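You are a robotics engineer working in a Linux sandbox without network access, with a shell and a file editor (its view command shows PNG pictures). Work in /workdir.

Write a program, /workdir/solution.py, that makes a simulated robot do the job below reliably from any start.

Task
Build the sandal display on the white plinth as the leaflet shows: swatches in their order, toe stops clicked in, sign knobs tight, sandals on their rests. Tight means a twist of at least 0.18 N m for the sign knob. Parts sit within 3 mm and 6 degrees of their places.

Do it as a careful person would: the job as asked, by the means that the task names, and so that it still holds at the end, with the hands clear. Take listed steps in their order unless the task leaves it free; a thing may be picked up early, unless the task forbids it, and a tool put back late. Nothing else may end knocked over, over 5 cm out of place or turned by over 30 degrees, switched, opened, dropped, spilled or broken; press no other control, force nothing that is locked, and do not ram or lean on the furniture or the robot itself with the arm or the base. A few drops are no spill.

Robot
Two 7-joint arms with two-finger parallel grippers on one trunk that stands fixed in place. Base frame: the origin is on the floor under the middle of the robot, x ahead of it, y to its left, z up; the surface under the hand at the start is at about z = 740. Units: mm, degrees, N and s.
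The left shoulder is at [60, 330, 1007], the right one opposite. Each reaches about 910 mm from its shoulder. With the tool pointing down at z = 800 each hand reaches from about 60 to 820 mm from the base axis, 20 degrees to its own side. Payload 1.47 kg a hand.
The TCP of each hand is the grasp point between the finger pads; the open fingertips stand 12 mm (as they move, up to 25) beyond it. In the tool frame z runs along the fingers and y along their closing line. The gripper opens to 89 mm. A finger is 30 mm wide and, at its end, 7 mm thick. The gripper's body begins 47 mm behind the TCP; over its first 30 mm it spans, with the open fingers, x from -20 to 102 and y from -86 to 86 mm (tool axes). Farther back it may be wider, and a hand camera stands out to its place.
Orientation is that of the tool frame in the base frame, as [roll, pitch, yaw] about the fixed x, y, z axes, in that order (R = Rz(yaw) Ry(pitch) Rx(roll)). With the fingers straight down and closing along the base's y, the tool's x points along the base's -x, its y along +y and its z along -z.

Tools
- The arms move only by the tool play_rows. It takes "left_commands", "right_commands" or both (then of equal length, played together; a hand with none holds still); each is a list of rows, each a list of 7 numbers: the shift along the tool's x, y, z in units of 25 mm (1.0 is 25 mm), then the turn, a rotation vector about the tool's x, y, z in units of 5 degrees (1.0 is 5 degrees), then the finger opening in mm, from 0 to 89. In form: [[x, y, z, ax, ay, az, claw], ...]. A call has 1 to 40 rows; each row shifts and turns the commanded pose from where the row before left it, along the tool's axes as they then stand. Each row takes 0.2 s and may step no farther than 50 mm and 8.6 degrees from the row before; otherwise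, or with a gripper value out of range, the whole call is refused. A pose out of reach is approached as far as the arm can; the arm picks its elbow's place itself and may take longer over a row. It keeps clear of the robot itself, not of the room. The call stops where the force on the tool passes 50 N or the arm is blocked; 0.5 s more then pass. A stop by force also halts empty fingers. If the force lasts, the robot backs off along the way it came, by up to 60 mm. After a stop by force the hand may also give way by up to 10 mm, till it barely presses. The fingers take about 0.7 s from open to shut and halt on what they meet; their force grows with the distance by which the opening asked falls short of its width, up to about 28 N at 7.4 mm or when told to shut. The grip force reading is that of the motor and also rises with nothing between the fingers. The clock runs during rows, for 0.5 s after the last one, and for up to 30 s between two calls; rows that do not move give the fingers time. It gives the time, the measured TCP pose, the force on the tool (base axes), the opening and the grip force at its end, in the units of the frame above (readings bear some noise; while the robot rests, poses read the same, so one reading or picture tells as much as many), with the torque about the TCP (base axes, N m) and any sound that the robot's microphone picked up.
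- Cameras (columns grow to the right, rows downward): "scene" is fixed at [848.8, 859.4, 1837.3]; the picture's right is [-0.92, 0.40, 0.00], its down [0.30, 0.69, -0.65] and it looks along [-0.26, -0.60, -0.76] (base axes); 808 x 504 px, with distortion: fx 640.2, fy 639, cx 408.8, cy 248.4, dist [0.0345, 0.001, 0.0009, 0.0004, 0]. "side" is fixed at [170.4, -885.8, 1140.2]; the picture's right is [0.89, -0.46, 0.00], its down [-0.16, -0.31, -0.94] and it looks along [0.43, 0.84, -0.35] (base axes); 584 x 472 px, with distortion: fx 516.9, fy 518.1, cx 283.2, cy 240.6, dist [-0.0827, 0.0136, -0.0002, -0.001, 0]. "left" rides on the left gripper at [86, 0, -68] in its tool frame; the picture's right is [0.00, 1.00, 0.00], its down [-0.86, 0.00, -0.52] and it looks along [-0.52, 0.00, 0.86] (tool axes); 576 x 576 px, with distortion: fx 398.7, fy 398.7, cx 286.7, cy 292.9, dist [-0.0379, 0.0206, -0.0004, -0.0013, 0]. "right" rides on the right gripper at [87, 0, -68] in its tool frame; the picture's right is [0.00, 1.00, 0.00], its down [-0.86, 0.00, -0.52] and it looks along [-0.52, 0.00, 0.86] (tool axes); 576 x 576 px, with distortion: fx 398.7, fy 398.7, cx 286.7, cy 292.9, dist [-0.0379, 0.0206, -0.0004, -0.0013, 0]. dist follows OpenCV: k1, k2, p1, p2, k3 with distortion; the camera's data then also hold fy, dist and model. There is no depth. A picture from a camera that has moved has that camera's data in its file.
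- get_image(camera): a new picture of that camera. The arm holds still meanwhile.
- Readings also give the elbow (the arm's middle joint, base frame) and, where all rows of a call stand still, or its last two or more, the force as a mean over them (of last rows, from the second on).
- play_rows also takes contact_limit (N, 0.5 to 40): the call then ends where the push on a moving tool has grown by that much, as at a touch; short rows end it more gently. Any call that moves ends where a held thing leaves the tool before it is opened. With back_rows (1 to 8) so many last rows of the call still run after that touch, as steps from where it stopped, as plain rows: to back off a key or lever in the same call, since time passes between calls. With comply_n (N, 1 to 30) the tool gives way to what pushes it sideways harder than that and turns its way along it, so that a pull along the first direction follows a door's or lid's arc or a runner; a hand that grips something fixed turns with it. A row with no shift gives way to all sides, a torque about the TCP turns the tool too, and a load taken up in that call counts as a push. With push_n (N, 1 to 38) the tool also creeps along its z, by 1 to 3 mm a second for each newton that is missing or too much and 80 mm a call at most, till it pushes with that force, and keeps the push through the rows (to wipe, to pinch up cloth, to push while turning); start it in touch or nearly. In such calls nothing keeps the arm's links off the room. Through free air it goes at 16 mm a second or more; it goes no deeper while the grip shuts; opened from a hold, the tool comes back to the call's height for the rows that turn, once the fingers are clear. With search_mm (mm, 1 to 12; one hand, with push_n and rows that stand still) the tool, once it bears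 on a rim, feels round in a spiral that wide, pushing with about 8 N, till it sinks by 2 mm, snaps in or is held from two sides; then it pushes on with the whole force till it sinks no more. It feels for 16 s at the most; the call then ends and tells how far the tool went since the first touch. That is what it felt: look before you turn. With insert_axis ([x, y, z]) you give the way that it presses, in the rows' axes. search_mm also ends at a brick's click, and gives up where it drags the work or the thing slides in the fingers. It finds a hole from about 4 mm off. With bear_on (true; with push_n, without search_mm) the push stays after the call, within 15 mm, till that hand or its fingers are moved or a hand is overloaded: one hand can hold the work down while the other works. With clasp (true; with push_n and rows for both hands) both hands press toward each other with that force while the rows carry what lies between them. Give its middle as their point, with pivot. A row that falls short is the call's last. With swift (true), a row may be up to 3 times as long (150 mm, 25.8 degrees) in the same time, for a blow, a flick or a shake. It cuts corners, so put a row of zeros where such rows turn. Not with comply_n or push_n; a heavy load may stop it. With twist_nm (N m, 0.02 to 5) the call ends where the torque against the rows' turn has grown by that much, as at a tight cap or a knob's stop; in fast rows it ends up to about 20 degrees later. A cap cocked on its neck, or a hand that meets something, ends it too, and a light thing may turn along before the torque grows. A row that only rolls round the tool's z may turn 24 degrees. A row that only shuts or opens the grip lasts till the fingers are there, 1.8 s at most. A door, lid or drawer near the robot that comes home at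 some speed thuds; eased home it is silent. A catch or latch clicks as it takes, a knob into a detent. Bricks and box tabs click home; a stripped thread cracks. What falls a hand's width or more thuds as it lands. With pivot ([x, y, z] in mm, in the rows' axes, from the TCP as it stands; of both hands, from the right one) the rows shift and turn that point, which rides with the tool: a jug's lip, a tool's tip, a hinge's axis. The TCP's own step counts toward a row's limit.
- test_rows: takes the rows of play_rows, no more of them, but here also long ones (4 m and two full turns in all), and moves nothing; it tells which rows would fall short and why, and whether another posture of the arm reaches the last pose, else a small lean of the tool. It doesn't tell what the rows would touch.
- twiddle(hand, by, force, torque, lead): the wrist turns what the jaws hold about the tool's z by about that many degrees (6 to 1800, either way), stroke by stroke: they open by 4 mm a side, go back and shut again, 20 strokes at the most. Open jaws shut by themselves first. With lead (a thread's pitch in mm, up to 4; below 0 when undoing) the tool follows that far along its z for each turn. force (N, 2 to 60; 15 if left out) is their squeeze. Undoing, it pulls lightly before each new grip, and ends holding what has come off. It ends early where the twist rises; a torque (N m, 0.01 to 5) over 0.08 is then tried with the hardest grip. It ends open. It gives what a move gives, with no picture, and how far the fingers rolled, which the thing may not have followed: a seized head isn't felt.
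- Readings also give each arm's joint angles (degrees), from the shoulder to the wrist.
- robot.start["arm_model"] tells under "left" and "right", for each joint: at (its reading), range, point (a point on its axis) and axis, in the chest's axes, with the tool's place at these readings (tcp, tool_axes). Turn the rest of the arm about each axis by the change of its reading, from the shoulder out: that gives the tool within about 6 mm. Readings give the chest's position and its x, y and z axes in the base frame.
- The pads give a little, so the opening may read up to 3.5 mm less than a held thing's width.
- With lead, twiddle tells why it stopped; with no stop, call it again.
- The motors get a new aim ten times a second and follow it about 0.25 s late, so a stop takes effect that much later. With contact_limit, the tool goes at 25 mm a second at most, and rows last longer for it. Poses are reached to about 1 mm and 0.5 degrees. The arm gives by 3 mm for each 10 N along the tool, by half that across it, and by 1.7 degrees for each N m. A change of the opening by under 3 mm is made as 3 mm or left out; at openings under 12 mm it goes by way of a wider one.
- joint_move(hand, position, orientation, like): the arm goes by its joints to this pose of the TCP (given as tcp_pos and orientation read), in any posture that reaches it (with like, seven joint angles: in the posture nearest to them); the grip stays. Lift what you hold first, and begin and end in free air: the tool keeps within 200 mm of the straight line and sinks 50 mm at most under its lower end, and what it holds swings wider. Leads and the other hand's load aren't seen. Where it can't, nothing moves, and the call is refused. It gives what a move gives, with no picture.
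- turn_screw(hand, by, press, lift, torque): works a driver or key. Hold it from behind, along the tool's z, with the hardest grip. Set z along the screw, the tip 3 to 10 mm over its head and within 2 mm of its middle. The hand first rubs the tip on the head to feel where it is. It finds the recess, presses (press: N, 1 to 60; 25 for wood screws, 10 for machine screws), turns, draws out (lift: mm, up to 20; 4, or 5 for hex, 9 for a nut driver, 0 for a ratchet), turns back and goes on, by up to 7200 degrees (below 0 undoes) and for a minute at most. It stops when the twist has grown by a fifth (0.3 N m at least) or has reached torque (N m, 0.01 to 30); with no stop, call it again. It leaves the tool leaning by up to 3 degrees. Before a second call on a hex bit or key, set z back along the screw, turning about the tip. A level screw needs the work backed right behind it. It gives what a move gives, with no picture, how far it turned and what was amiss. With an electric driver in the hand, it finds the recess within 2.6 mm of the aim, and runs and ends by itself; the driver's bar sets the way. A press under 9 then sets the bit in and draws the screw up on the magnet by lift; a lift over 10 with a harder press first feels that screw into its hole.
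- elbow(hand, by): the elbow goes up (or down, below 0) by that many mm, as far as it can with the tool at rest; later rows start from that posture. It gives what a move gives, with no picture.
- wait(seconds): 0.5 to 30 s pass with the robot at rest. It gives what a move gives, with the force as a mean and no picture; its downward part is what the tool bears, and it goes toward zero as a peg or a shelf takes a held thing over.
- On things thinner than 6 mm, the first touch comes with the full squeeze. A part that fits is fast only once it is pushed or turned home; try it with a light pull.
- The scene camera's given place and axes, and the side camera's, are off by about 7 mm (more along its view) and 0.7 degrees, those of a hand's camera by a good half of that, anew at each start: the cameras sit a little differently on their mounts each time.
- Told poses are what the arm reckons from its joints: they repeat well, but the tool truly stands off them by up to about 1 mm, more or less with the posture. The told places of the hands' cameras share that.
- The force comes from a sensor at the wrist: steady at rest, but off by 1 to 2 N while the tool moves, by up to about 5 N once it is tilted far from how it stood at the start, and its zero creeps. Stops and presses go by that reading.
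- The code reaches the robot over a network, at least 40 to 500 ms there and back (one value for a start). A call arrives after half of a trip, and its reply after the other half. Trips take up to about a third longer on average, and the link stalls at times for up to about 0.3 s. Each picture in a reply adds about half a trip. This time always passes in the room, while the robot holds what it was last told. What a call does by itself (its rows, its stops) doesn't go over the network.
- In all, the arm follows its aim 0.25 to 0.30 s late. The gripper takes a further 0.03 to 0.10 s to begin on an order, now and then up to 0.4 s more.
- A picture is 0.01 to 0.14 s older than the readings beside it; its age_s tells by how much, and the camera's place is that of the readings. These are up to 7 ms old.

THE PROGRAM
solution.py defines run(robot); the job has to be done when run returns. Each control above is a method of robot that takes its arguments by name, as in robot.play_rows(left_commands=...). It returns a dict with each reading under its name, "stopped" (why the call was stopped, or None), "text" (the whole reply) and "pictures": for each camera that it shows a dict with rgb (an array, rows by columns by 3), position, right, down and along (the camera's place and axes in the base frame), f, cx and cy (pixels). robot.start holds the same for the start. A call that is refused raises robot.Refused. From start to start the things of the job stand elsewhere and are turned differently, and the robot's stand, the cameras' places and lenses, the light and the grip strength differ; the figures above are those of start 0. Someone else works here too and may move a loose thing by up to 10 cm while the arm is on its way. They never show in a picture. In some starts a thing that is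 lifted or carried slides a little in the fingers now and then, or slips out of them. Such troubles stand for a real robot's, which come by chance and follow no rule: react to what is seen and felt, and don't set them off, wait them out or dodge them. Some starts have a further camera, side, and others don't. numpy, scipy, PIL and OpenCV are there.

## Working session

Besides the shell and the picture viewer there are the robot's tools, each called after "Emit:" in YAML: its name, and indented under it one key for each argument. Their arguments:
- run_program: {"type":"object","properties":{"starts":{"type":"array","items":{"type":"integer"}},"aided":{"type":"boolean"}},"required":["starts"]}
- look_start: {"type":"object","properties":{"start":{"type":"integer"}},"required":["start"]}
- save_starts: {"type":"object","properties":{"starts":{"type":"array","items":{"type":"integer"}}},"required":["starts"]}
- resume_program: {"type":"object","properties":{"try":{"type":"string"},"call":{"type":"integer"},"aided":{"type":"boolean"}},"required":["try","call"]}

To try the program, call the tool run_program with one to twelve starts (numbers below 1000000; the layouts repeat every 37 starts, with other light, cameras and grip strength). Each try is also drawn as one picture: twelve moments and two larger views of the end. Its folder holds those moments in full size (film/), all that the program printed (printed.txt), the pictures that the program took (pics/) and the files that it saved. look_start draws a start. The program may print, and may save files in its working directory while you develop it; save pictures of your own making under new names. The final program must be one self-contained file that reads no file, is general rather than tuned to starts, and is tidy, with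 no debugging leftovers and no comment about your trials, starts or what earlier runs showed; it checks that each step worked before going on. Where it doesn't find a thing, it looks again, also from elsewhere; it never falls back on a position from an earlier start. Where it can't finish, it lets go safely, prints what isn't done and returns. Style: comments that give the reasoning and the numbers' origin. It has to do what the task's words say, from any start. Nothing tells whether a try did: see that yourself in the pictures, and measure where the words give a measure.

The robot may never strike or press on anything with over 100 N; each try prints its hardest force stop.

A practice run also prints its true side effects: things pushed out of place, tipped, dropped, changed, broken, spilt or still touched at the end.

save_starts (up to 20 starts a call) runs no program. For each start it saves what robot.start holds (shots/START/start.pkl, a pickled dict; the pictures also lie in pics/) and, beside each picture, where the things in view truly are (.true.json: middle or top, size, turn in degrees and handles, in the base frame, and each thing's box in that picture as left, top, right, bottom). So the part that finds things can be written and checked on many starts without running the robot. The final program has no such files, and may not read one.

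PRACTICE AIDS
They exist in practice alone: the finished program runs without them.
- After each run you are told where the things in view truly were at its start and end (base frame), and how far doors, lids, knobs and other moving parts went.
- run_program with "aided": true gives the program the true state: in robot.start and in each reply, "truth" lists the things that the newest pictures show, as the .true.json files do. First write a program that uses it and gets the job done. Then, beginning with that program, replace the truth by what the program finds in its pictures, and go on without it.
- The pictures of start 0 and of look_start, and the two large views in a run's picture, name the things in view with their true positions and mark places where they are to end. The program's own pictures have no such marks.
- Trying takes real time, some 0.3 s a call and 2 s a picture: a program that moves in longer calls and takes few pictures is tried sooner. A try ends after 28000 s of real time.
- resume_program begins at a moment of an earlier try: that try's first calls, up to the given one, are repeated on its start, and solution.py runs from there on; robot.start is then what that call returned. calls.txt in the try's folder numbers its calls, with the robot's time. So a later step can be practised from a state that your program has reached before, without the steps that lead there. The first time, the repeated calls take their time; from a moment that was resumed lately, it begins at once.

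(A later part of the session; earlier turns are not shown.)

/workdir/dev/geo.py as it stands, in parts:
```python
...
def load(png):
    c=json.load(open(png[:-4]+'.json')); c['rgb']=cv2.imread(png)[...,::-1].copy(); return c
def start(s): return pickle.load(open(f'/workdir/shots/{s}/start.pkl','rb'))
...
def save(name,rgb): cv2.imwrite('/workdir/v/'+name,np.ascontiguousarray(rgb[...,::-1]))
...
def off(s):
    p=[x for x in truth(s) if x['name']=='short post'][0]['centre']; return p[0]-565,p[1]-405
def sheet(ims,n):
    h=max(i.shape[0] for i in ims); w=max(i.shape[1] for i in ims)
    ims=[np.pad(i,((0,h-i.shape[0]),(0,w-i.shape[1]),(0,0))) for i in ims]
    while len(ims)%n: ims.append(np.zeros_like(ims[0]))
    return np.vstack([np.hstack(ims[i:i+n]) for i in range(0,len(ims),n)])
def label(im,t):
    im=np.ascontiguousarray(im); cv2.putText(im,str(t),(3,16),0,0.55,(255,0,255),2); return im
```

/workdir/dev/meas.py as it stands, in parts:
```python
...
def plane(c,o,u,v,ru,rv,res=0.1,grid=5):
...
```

View /workdir/v/a.png

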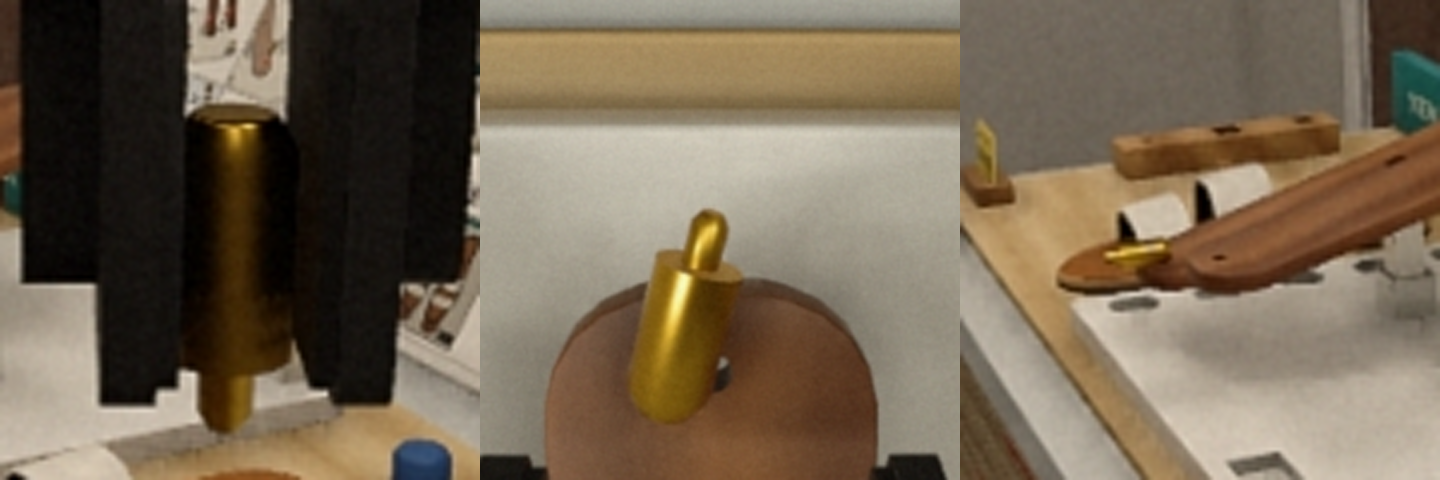

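```bash
cd /workdir; ls; ls dev runs; wc -l dev/*.py solution.py; cat dev/mini.py
```

```text
dev
pics
runs
shots
solution.py
start0
v
dev:
ba.py
geo.py
meas.py
mini.py

runs:
003_start0
004_start0
005_start0
006_start0
007_start0
008_start0
009_start0
010_start0
   36 dev/ba.py
   40 dev/geo.py
   31 dev/meas.py
   71 dev/mini.py
   93 solution.py
  271 total
import numpy as np, time
from scipy.spatial.transform import Rotation as Rot
DOWN=np.diag([-1.,1,-1])
def ori(yaw=0,pitch=0,roll=0):
    return Rot.from_euler('z',yaw,degrees=True).as_matrix()@Rot.from_euler('y',-pitch,degrees=True).as_matrix()@Rot.from_euler('x',roll,degrees=True).as_matrix()@DOWN
np.set_printoptions(suppress=True,precision=2)
class Bot:
    verbose=False
    def __init__(s,robot):
        s.r=robot; s.last=robot.start; s.g={h:(89 if robot.start[h+'_gripper_width']>85 else 0) for h in ('left','right')}
        s.cmd={h:s.pose(h) for h in s.g}
    def pose(s,h):
        return np.array(s.last[h+'_tcp_pos'],float),Rot.from_euler('xyz',s.last[h+'_orientation'],degrees=True).as_matrix()
    def rows(s,h,p,R,g,step=40,rs=8):
        p0,R0=s.cmd[h]; p=np.array(p,float); R=R0 if R is None else R
        rv=Rot.from_matrix(R0.T@R).as_rotvec(); n=max(1,int(np.ceil(max(np.linalg.norm(p-p0)/step,np.degrees(np.linalg.norm(rv))/rs))))
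        out=[]; Rc=R0; dR=Rot.from_rotvec(rv/n).as_matrix()
        for i in range(n):
            out.append(list(Rc.T@(p-p0)/n/25)+list(np.degrees(rv)/n/5)+[g]); Rc=Rc@dR
        return [[float(v) for v in r] for r in out]
    def rep(s,h,tag):
        l=s.last
        extra=[x for x in l['text'].split('\n') if not x.startswith(('t:','left_','right_','chest','left joints','right joints','stop'))]
        print(h[0],tag,'at',l[h+'_tcp_pos'],l[h+'_orientation'],'F',l[h+'_contact_force'],'T',l[h+'_ft_torque'],'w',l[h+'_gripper_width'],'t',l['t'],(l['stopped'] or '')[14:90],extra or '')
    def move(s,h,p,R=None,g=None,step=40,**kw):
        if g is not None: s.g[h]=g
        R=s.cmd[h][1] if R is None else R
        rows=s.rows(h,p,R,s.g[h],step)
        for i in range(0,len(rows),40):
            s.last=s.r.play_rows(**{h+'_commands':rows[i:i+40]},**kw)
            if s.last['stopped']: break
        q,Q=s.pose(h)
        s.cmd[h]=(np.array(p,float),R)
        if s.last['stopped'] or np.linalg.norm(q-p)>4 : s.cmd[h]=(q,Q)
        if s.last['stopped'] or kw or s.verbose or 'reach' in s.last['text']: s.rep(h,'to '+str(np.round(p,1)))
        return s.last
    def rel(s,h,d,**kw): return s.move(h,s.cmd[h][0]+np.array(d,float),**kw)
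    def grip(s,h,g):
        s.g[h]=g; s.last=s.r.play_rows(**{h+'_commands':[[0,0,0,0,0,0,g]]*2}); s.rep(h,'grip %g'%g)
    def still(s,h,n=2,**kw):
        s.last=s.r.play_rows(**{h+'_commands':[[0,0,0,0,0,0,s.g[h]]]*n},**kw); kw and s.rep(h,'still '+str({k:v for k,v in kw.items() if k!='insert_axis'}))
        if kw: s.cmd[h]=s.pose(h)
    def pic(s,h):
        r=s.r.get_image(camera=h); s.truth=r.get('truth'); return r['pictures'][h]
    def look(s,h,P,d,yaw=0,pitch=0,roll=0,up=None):
        R=ori(yaw,pitch,roll); cam=np.array(P,float)-d*R@np.array([-.52,0,.855]); p=cam-R@np.array([86,0,-68.])
        if up:
            c=s.cmd[h][0]; s.move(h,[c[0],c[1],max(up,c[2])]); s.move(h,[p[0],p[1],max(up,p[2])],R)
        s.move(h,p,R); s.still(h,1); return s.pic(h)
    def show(s,*keys):
        t=s.last.get('truth') or []
        for x in t:
            if any(k in x['name'] for k in keys): print('   TRUE',x['name'],x['centre'],x['yaw'],x['tilt'],x['foot_top_z'])
    def exact(s,h,p,R=None,tol=0.9,n=2,**kw):
        "move, then correct the command by what the reading misses"
        s.move(h,p,R,**kw); R=s.cmd[h][1]
        for i in range(n):
            q,Q=s.pose(h)
            if i and np.linalg.norm(q-p)<tol: break
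            if i==0: s.still(h,1); q,Q=s.pose(h)
            if np.linalg.norm(q-p)<tol: break
            s.cmd[h]=(q,Q); s.move(h,p,R)
    def hop(s,h,p,R=None,up=1000,g=None):
        c=s.cmd[h][0]
        if c[2]<up-1: s.move(h,[c[0],c[1],up])
        s.move(h,[p[0],p[1],max(up,p[2])],R,g=g); s.exact(h,p,R)
    def touch(s,h,d,lim=3,step=2):
        return s.rel(h,d,step=step,contact_limit=lim)
    def insert(s,h,push=10,search=4):
        ax=s.cmd[h][1].T@np.array([0,0,-1.])
        s.still(h,3,push_n=push,search_mm=search,insert_axis=[float(a) for a in ax])
```

```bash
cd /workdir; cat dev/geo.py dev/ba.py dev/meas.py
```

```text
import numpy as np, cv2, json, pickle, glob
from scipy.spatial.transform import Rotation as Rot
def camR(c): return np.array([c['right'],c['down'],c['along']],float)
def K(c): return np.array([[c['f'],0,c['cx']],[0,c.get('fy',c['f']),c['cy']],[0,0,1.]])
def proj(c,P):
    P=np.atleast_2d(np.asarray(P,float)); q=(P-np.array(c['position']))@camR(c).T
    x=q[:,0]/q[:,2]; y=q[:,1]/q[:,2]; k1,k2,p1,p2,k3=c.get('dist',[0]*5); r=x*x+y*y
    s=1+k1*r+k2*r*r+k3*r**3
    xd=x*s+2*p1*x*y+p2*(r+2*x*x); yd=y*s+p1*(r+2*y*y)+2*p2*x*y
    return np.c_[xd*c['f']+c['cx'],yd*c.get('fy',c['f'])+c['cy']]
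def ray(c,uv):
    uv=np.atleast_2d(np.asarray(uv,float))
    n=cv2.undistortPoints(uv[:,None],K(c),np.array(c.get('dist',[0]*5),float))[:,0]
    d=np.c_[n,np.ones(len(n))]@camR(c); return d/np.linalg.norm(d,axis=1,keepdims=True)
def onz(c,uv,z):
    d=ray(c,uv); p=np.array(c['position']); return p+d*((z-p[2])/d[:,2])[:,None]
def tri(obs):
    A=np.zeros((3,3)); b=np.zeros(3)
    for c,uv in obs:
        d=ray(c,uv)[0]; M=np.eye(3)-np.outer(d,d); A+=M; b+=M@np.array(c['position'])
    return np.linalg.solve(A,b)
def load(png):
    c=json.load(open(png[:-4]+'.json')); c['rgb']=cv2.imread(png)[...,::-1].copy(); return c
def start(s): return pickle.load(open(f'/workdir/shots/{s}/start.pkl','rb'))
def ortho(c,x0,x1,y0,y1,z,res=1.0):
    "top view, +x up, +y left"
    xs=np.arange(x1,x0,-res); ys=np.arange(y1,y0,-res)
    X,Y=np.meshgrid(xs,ys,indexing='ij'); uv=proj(c,np.c_[X.ravel(),Y.ravel(),np.full(X.size,z)]).astype(np.float32)
    return cv2.remap(c['rgb'],uv[:,0].reshape(X.shape),uv[:,1].reshape(X.shape),cv2.INTER_CUBIC)
def save(name,rgb): cv2.imwrite('/workdir/v/'+name,np.ascontiguousarray(rgb[...,::-1]))
def truth(s,cam='scene'): return json.load(open(f'/workdir/shots/{s}/pics/000_{cam}.true.json'))['things']
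def off(s):
    p=[x for x in truth(s) if x['name']=='short post'][0]['centre']; return p[0]-565,p[1]-405
def sheet(ims,n):
    h=max(i.shape[0] for i in ims); w=max(i.shape[1] for i in ims)
    ims=[np.pad(i,((0,h-i.shape[0]),(0,w-i.shape[1]),(0,0))) for i in ims]
    while len(ims)%n: ims.append(np.zeros_like(ims[0]))
    return np.vstack([np.hstack(ims[i:i+n]) for i in range(0,len(ims),n)])
def label(im,t):
    im=np.ascontiguousarray(im); cv2.putText(im,str(t),(3,16),0,0.55,(255,0,255),2); return im
from geo import *
from scipy.optimize import least_squares
import sys,os
def corrected(c,m):
    "m: rotvec(3, rad, camera axes) + shift(3, camera axes)"
    R=camR(c); R=Rot.from_matrix(R).as_matrix(); R2=Rot.from_rotvec(m[:3]).as_matrix()@R
    d=dict(c); d['right'],d['down'],d['along']=R2; d['position']=np.array(c['position'])+R.T@m[3:]; return d
def calib(cams):
    sift=cv2.SIFT_create(1500,contrastThreshold=0.02); F=[]
    for c in cams:
        g=cv2.cvtColor(c['rgb'],cv2.COLOR_RGB2GRAY); k,d=sift.detectAndCompute(g,None)
        uv=np.array([p.pt for p in k]); n=cv2.undistortPoints(uv[:,None]-0.25,K(c),np.array(c['dist'],float))[:,0]
        F.append((np.c_[n,np.ones(len(n))],d))
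    bf=cv2.BFMatcher(); pairs=[]
    def res(i,j,a,b,m):
        ci,cj=corrected(cams[i],m),corrected(cams[j],m); A=a@camR(ci); B=b@camR(cj); t=cj['position']-ci['position']
        n1=np.cross(t,A); n2=np.cross(t,B); e=(n1*B).sum(1)
        return e/np.sqrt((n1**2).sum(1)+(n2**2).sum(1))*398.7
    for i in range(len(cams)):
        for j in range(i+1,len(cams)):
            if np.linalg.norm(np.array(cams[i]['position'])-cams[j]['position'])<20: continue
            M=[m for m,n in bf.knnMatch(F[i][1],F[j][1],k=2) if m.distance<0.7*n.distance]
            if len(M)<8: continue
            a=F[i][0][[m.queryIdx for m in M]]; b=F[j][0][[m.trainIdx for m in M]]
            ok=(np.abs(res(i,j,a,b,np.zeros(6)))<14)&(np.linalg.norm(a-b,axis=1)>0.01)
            if ok.sum()>=8: pairs.append((i,j,a[ok][:60],b[ok][:60]))
    m=np.zeros(6)
    for fs in (3,0.7):
        r=least_squares(lambda m:np.concatenate([res(i,j,a,b,m) for i,j,a,b in pairs]),m,loss='cauchy',f_scale=fs,x_scale=[.002]*3+[1]*3); m=r.x
    print(len(pairs),len(r.fun),np.median(np.abs(r.fun)),np.degrees(m[:3]).round(2),m[3:].round(2))
    return m
if __name__=='__main__':
    R=sys.argv[1]; out={}
    for h in ('left','right'):
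        fs=sorted(glob.glob(R+'/pics/*_'+h+'.png'))[1:]; out[h]=calib([load(f) for f in fs])
    pickle.dump(out,open(R+'/mount.pkl','wb'))
from ba import *
class Run:
    def __init__(s,R,mount=None):
        s.R=glob.glob(f'/workdir/runs/{R}*')[0]; s.m=pickle.load(open(glob.glob(f'/workdir/runs/{mount or R}*')[0]+'/mount.pkl','rb'))
    def __call__(s,n):
        f=glob.glob(s.R+'/pics/%03d_*.png'%n)[0]; h=f[:-4].split('_')[-1]; c=load(f)
        return corrected(c,s.m[h]) if h in s.m else c
def plane(c,o,u,v,ru,rv,res=0.1,grid=5):
    "image of the plane o+a*u+b*v ; a to the right, b up"
    a=np.arange(ru[0],ru[1],res); b=np.arange(rv[1],rv[0],-res); A,B=np.meshgrid(a,b)
    P=np.array(o,float)+A.reshape(-1,1)*np.array(u,float)+B.reshape(-1,1)*np.array(v,float); uv=proj(c,P).astype(np.float32)
    im=cv2.remap(c['rgb'],uv[:,0].reshape(A.shape),uv[:,1].reshape(A.shape),cv2.INTER_CUBIC)
    im=np.ascontiguousarray((np.clip(im/255.,0,1)**0.7*255).astype(np.uint8))
    for t in np.arange(np.ceil(ru[0]/grid)*grid,ru[1],grid):
        x=int(round((t-ru[0])/res)); im[::6,x:x+1]=(0,0,255); cv2.putText(im,'%g'%t,(x+1,im.shape[0]-3),0,0.35,(0,0,255),1)
    for t in np.arange(np.ceil(rv[0]/grid)*grid,rv[1],grid):
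        y=int(round((rv[1]-t)/res)); im[y:y+1,::6]=(0,0,255); cv2.putText(im,'%g'%t,(1,y-2),0,0.35,(0,0,255),1)
    return im
def top(c,x,y,z,r=20,res=0.1,grid=5): return plane(c,[0,0,z],[0,1,0],[1,0,0],(y-r,y+r),(x-r,x+r),res,grid)
def sweep(r,ns,x,y,rad,zs):
    cs=[r(n) for n in ns]; out=[]
    for z in zs:
        G=[]
        for c in cs:
            g=cv2.cvtColor(ortho(c,x-rad,x+rad,y-rad,y+rad,z,0.3),cv2.COLOR_RGB2GRAY).astype(np.float32); g=np.log(g+10)
            m=cv2.GaussianBlur(g,(0,0),1); m-=m.mean(); G.append(m/np.linalg.norm(m))
        out.append(np.linalg.norm(sum(G))/len(G))
    return float(zs[np.argmax(out)]),round(float(max(out)),2)
def dark(c,P,w=14):
    u=proj(c,P)[0]; x,y=int(u[0]),int(u[1]); g=c['rgb'][y-w:y+w,x-w:x+w].astype(float).sum(2); t=(g.min()+np.median(g))/2
    m=np.clip(t-g,0,None)>0; ys,xs=np.nonzero(m); return np.array([xs.mean()+x-w,ys.mean()+y-w])
```

View /workdir/start0/pics/000_scene.png

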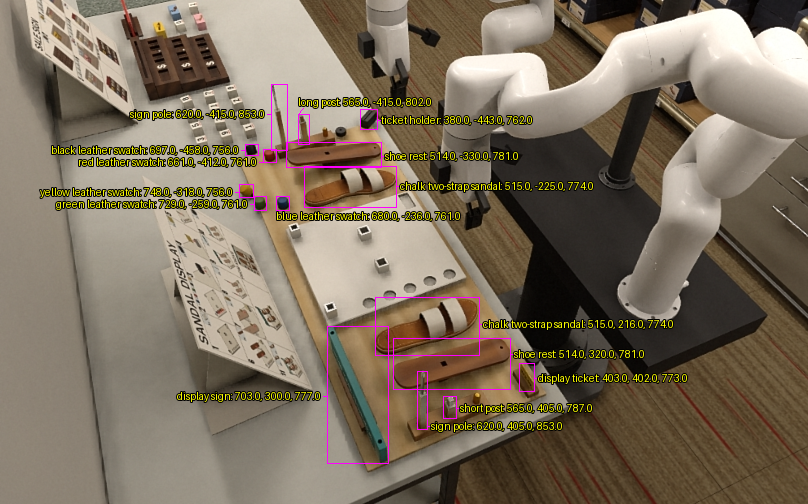

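```bash
cd /workdir; ls v | head -100; ls runs/005_start0/pics | head -120 | tr '\n' ' '; cat shots/0/pics/000_scene.true.json | head -c 3000; cat solution.py | tail -25
```

```text
a.png
b.png
left.png
right.png
s0_left.png
s0_right.png
s0_scene.png
s0_side.png
000_left.json 000_left.png 000_right.json 000_right.png 000_scene.json 000_scene.png 000_side.json 000_side.png 004_left.json 004_left.png 008_left.json 008_left.png 011_left.json 011_left.png 015_left.json 015_left.png 018_left.json 018_left.png 022_left.json 022_left.png 025_left.json 025_left.png 029_left.json 029_left.png 032_left.json 032_left.png 036_left.json 036_left.png 039_left.json 039_left.png 043_left.json 043_left.png 050_left.json 050_left.png 056_left.json 056_left.png 062_left.json 062_left.png 068_left.json 068_left.png 074_left.json 074_left.png 080_left.json 080_left.png 087_left.json 087_left.png 092_left.json 092_left.png 094_left.json 094_left.png 096_left.json 096_left.png 099_left.json 099_left.png 102_right.json 102_right.png 106_right.json 106_right.png 109_right.json 109_right.png 113_right.json 113_right.png 116_right.json 116_right.png 120_right.json 120_right.png 123_right.json 123_right.png 127_right.json 127_right.png 130_right.json 130_right.png 134_right.json 134_right.png 137_right.json 137_right.png 141_right.json 141_right.png 147_right.json 147_right.png 153_right.json 153_right.png 159_right.json 159_right.png 164_right.json 164_right.png 170_right.json 170_right.png 176_right.json 176_right.png 183_right.json 183_right.png 186_right.json 186_right.png 190_right.json 190_right.png 193_right.json 193_right.png 195_right.json 195_right.png 197_right.json 197_right.png {"time_s": 0.0, "things": [{"name": "yellow leather swatch", "centre": [748.0, -318.0, 756.0], "size": [26.0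, 26.0, 24.0], "yaw": -67.0, "tilt": 27, "foot_top_z": [737.0, 775.0], "box": [239, 184, 253, 197]}, {"name": "black leather swatch", "centre": [697.0, -458.0, 756.0], "size": [26.0, 26.0, 24.0], "yaw": -175.0, "tilt": 28, "foot_top_z": [739.0, 774.0], "box": [245, 144, 258, 155]}, {"name": "green leather swatch", "centre": [729.0, -259.0, 761.0], "size": [26.0, 26.0, 24.0], "yaw": 122.0, "tilt": 0, "foot_top_z": [749.0, 773.0], "box": [254, 196, 266, 210]}, {"name": "red leather swatch", "centre": [661.0, -412.0, 761.0], "size": [26.0, 26.0, 24.0], "yaw": -15.0, "tilt": 0, "foot_top_z": [749.0, 773.0], "box": [263, 149, 276, 162]}, {"name": "blue leather swatch", "centre": [680.0, -236.0, 761.0], "size": [26.0, 26.0, 24.0], "yaw": 175.0, "tilt": 0, "foot_top_z": [749.0, 773.0], "box": [276, 196, 289, 210]}, {"name": "ticket holder", "centre": [380.0, -443.0, 762.0], "size": [50.0, 24.0, 26.0], "yaw": -142.0, "tilt": 0, "foot_top_z": [749.0, 775.0], "box": [360, 109, 377, 129]}, {"name": "display ticket", "centre": [403.0, 402.0, 773.0], "size": [44.0, 2.0, 42.0], "yaw": -90.0, "tilt": 3, "foot_top_z": [752.0, 794.0], "box": [519, 363, 534, 391]}, {"name": "short post", "centre": [565.0, 405.0, 787.0], "size": [16.0, 16.0, 73.0], "yaw": 90.0, "tilt": 0, "foot_top_z": [751.0, 824.0], "box": [443, 396, 456, 418]}, {"name": "shoe rest", "centre": [514.0, 320.0, 781.0], "size": [240.0, 54.0, 47.0], "yaw": -180.0, "tilt": 3, "foot_top_z": [751.0, 810.0], "box": [393, 338, 510, 389]}, {"name": "sign pole", "centre": [620.0, 405.0, 853.0], "size": [12.0, 12.0, 205.0], "yaw": 90.0, "tilt": 0, "foot_top_z": [751.0, 956.0], "box": [417, 371, 427, 429]}, {"name": "chalk two-strap sandal", "centre": [515.0, 216.0, 774.0], "size": [230.0, 78.0, 51.0], "yaw": -180.0, "tilt": 0, "foot_top_z":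 [749.0, 800.0], "box": [375, 297, 479, 355]}, {"name": "long post", "centre": [565.0, -415.0, 802.0], "size": [16.0, 16.0, 103.0], "yaw": 90.0, "tilt": 0, "foot_top_z": [751.0, 854.0], "box": [298, 114, 309, 144]}, {"name": "shoe rest", "centre": [514.0, -330.0, 781.0], "size": [240.0, 54.0, 47.0], "yaw": -180.0, "tilt": 3, "foot_top_z": [751.0, 810.0], "box": [286, 142, 381, 167]}, {"name": "sign pole", "centre": [620.0, -415.0, 853.0], "size": [12.0, 12.0, 205.0], "yaw": 90.0, "tilt": 0, "foot_top_z": [751.0, 956.0], "box": [271, 84, 287, 150]}, {"name": "chalk two-strap sandal", "centre": [515.0, -225.0, 774.0], "size": [230.0, 78.0, 51.0], "yaw": -180.0, "tilt": 0, "foot_top_z": [749.0, 800.0], "box": [304, 166, 396, 207]}, {"name": "display sign", "centre": [703.0, 300.0, 777.0], "size": [264.0, 14.0, 56.0], "yaw": -90.0, "tilt": 0, "foot_top_z": [749.0, 805.0], "box": [327, 326, 388, 463]}]}    def insert(s,h,push=10,search=4):
        ax=s.cmd[h][1].T@np.array([0,0,-1.])
        s.still(h,3,push_n=push,search_mm=search,insert_axis=[float(a) for a in ax])
def run(robot):
    b=Bot(robot); b.g={'left':75,'right':75}
    for h,y,ys,top in (('right',-415,-54,30),('left',405,45,0)):
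        o='left' if h=='right' else 'right'
        b.hop(o,[400,430 if o=='left' else -430,1050],ori(),1000)
        b.hop(h,[515,y,840],ori(0,0),1000,g=36); b.pic(h); b.exact(h,[515,y,798],step=10); b.grip(h,0); b.rel(h,[0,0,40],step=10); b.pic(h)
        if h=='right': b.hop(h,[260,-740,1095],ori(-117),1095); b.pic('side')
        R=ori(0,-5); ax=R[:,2]; P=np.array([416.3,ys,815.3+top])
        b.hop(h,P-ax*50,R,1000); b.pic(h)
        b.touch(h,ax*25,4); b.show('rest')
        b.still(h,3,push_n=30,search_mm=4); b.show('rest')
        b.grip(h,36); b.rel(h,[0,0,60]); b.pic(h); b.show('rest','post')
    for h,y,ys in (('left',405,113),('right',-415,-123)):
        o='left' if h=='right' else 'right'
        b.hop(o,[400,430 if o=='left' else -430,1050],ori(),1000)
        R=ori(0,35)
        b.hop(h,[570,y,915],R,1030,g=40); b.pic(h); b.exact(h,[612,y,885],step=10); b.grip(h,0); b.rel(h,[0,0,40],step=10); b.pic(h); b.show('pole')
        b.hop(h,[675,ys,940],R,1030); b.pic(h); b.show('pole')
        b.touch(h,[0,0,-45],4); b.show('pole')
        if b.pose(h)[0][2]>905: b.insert(h); b.show('pole')
        b.grip(h,40); b.rel(h,[-50,0,30]); b.pic(h); b.show('pole')
    b.hop(h,[400,-430,1050],ori(),1000); b.pic('side')
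```

```bash
cd /workdir/dev; python3 -c "
from geo import *
fs=sorted(glob.glob('../runs/005_start0/pics/*_left.png'))+sorted(glob.glob('../runs/005_start0/pics/*_right.png'))
ims=[label(cv2.resize(load(f)['rgb'],(230,230),interpolation=cv2.INTER_AREA),f.split('/')[-1][:5]) for f in fs]
save('a.png',sheet(ims,8))
"; ls ../runs/003_start0/pics ../runs/004_start0/pics
```

```text
../runs/003_start0/pics:
000_left.json
000_left.png
000_right.json
000_right.png
000_scene.json
000_scene.png
000_side.json
000_side.png
004_left.json
004_left.png
006_left.json
006_left.png
008_left.json
008_left.png
011_left.json
011_left.png
013_left.json
013_left.png
015_left.json
015_left.png
016_scene.json
016_scene.png
019_left.json
019_left.png
022_left.json
022_left.png
024_left.json
024_left.png
026_left.json
026_left.png
030_left.json
030_left.png
033_left.json
033_left.png
035_left.json
035_left.png
037_right.json
037_right.png
040_right.json
040_right.png

../runs/004_start0/pics:
000_left.json
000_left.png
000_right.json
000_right.png
000_scene.json
000_scene.png
000_side.json
000_side.png
027_left.json
027_left.png
```

View /workdir/v/a.png

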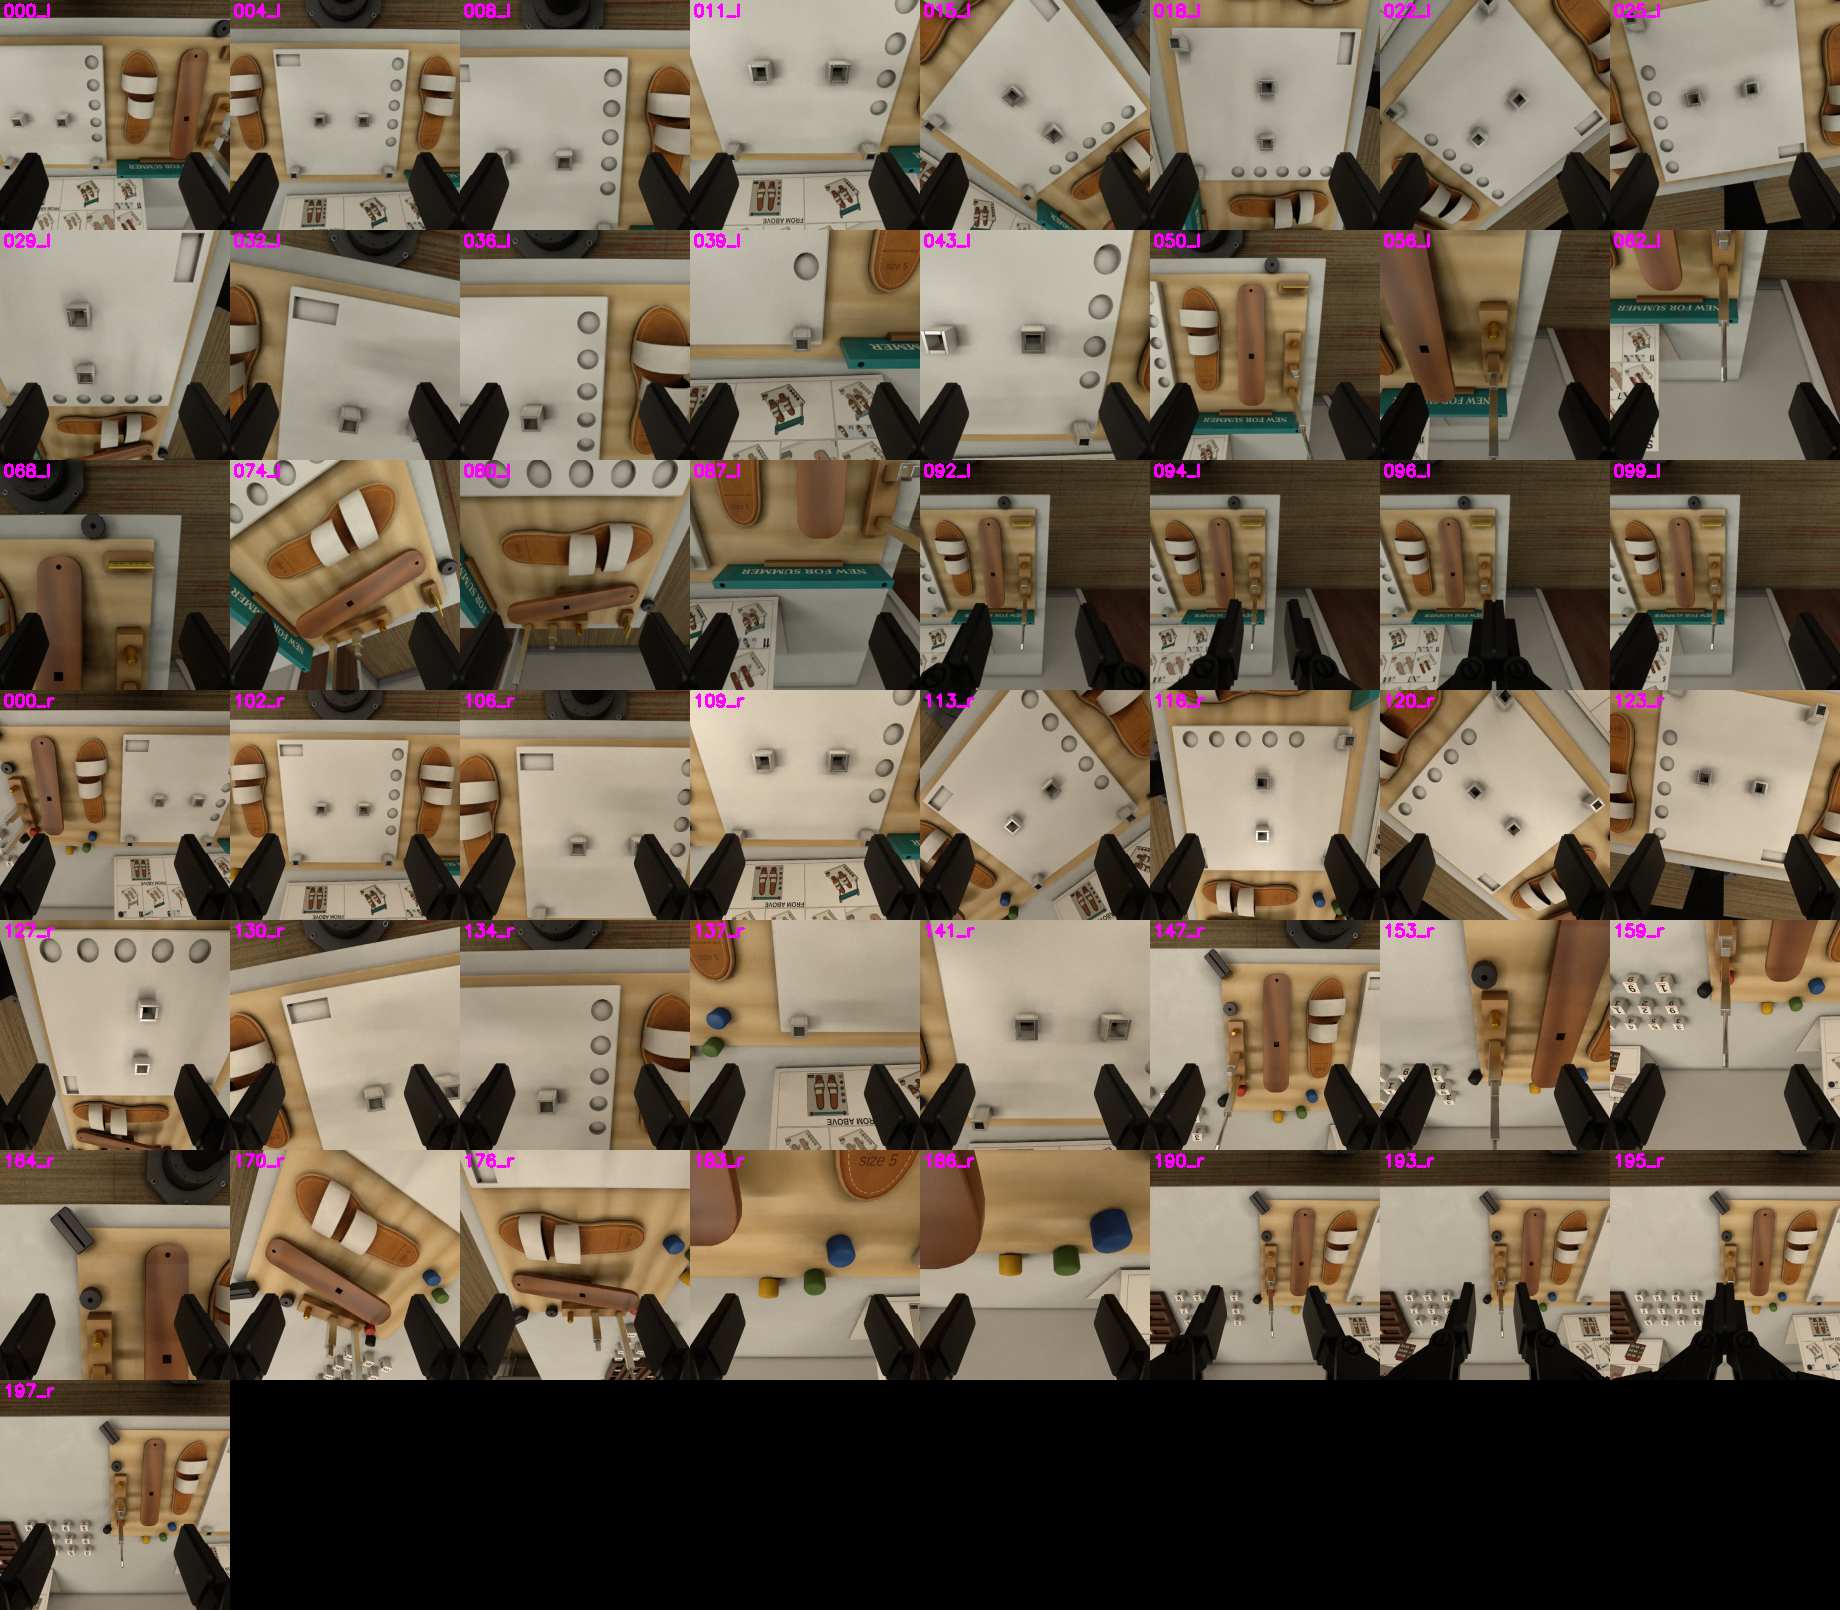

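```bash
cd /workdir/dev; python3 -c "
from geo import *
fs=sorted(glob.glob('../runs/003_start0/pics/*_left.png'))[1:]
ims=[label(cv2.resize(load(f)['rgb'][::-1,::-1],(330,330),interpolation=cv2.INTER_AREA),f.split('/')[-1][:5]) for f in fs]
save('a.png',sheet(ims,5))
"
```

```text
(no output)
```

View /workdir/v/a.png

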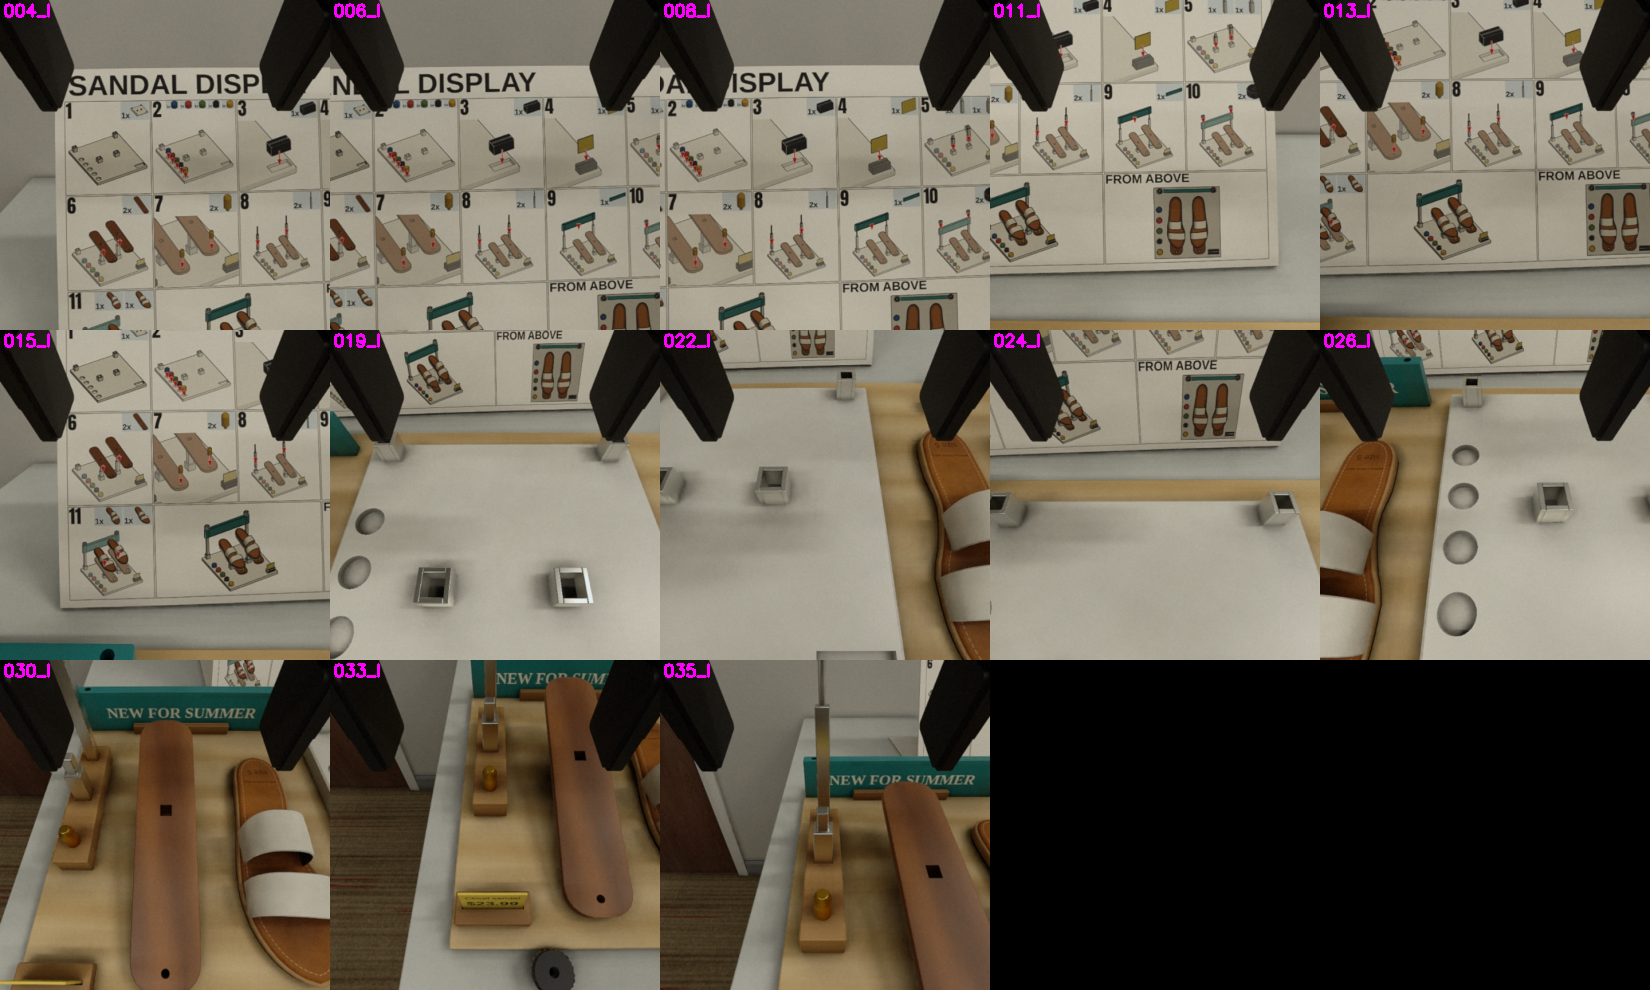

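```bash
cd /workdir/dev; python3 -c "
from geo import *
from meas import plane
ims=[]
for s in range(0,37):
    st=start(s); ox,oy=off(s)
    best=None
    for h in ('right','left'):
        c=st['pictures'][h]
        o=np.array([785+ox,oy,755.]); v=np.array([152,0,260.]); v/=np.linalg.norm(v)
        im=plane(c,o,[0,-1,0],v,(-60,200),(-10,120),res=0.8,grid=1000)
        if h=='right': ims.append(label(im,s))
save('a.png',sheet(ims,5))
"
```

```text
(no output)
```

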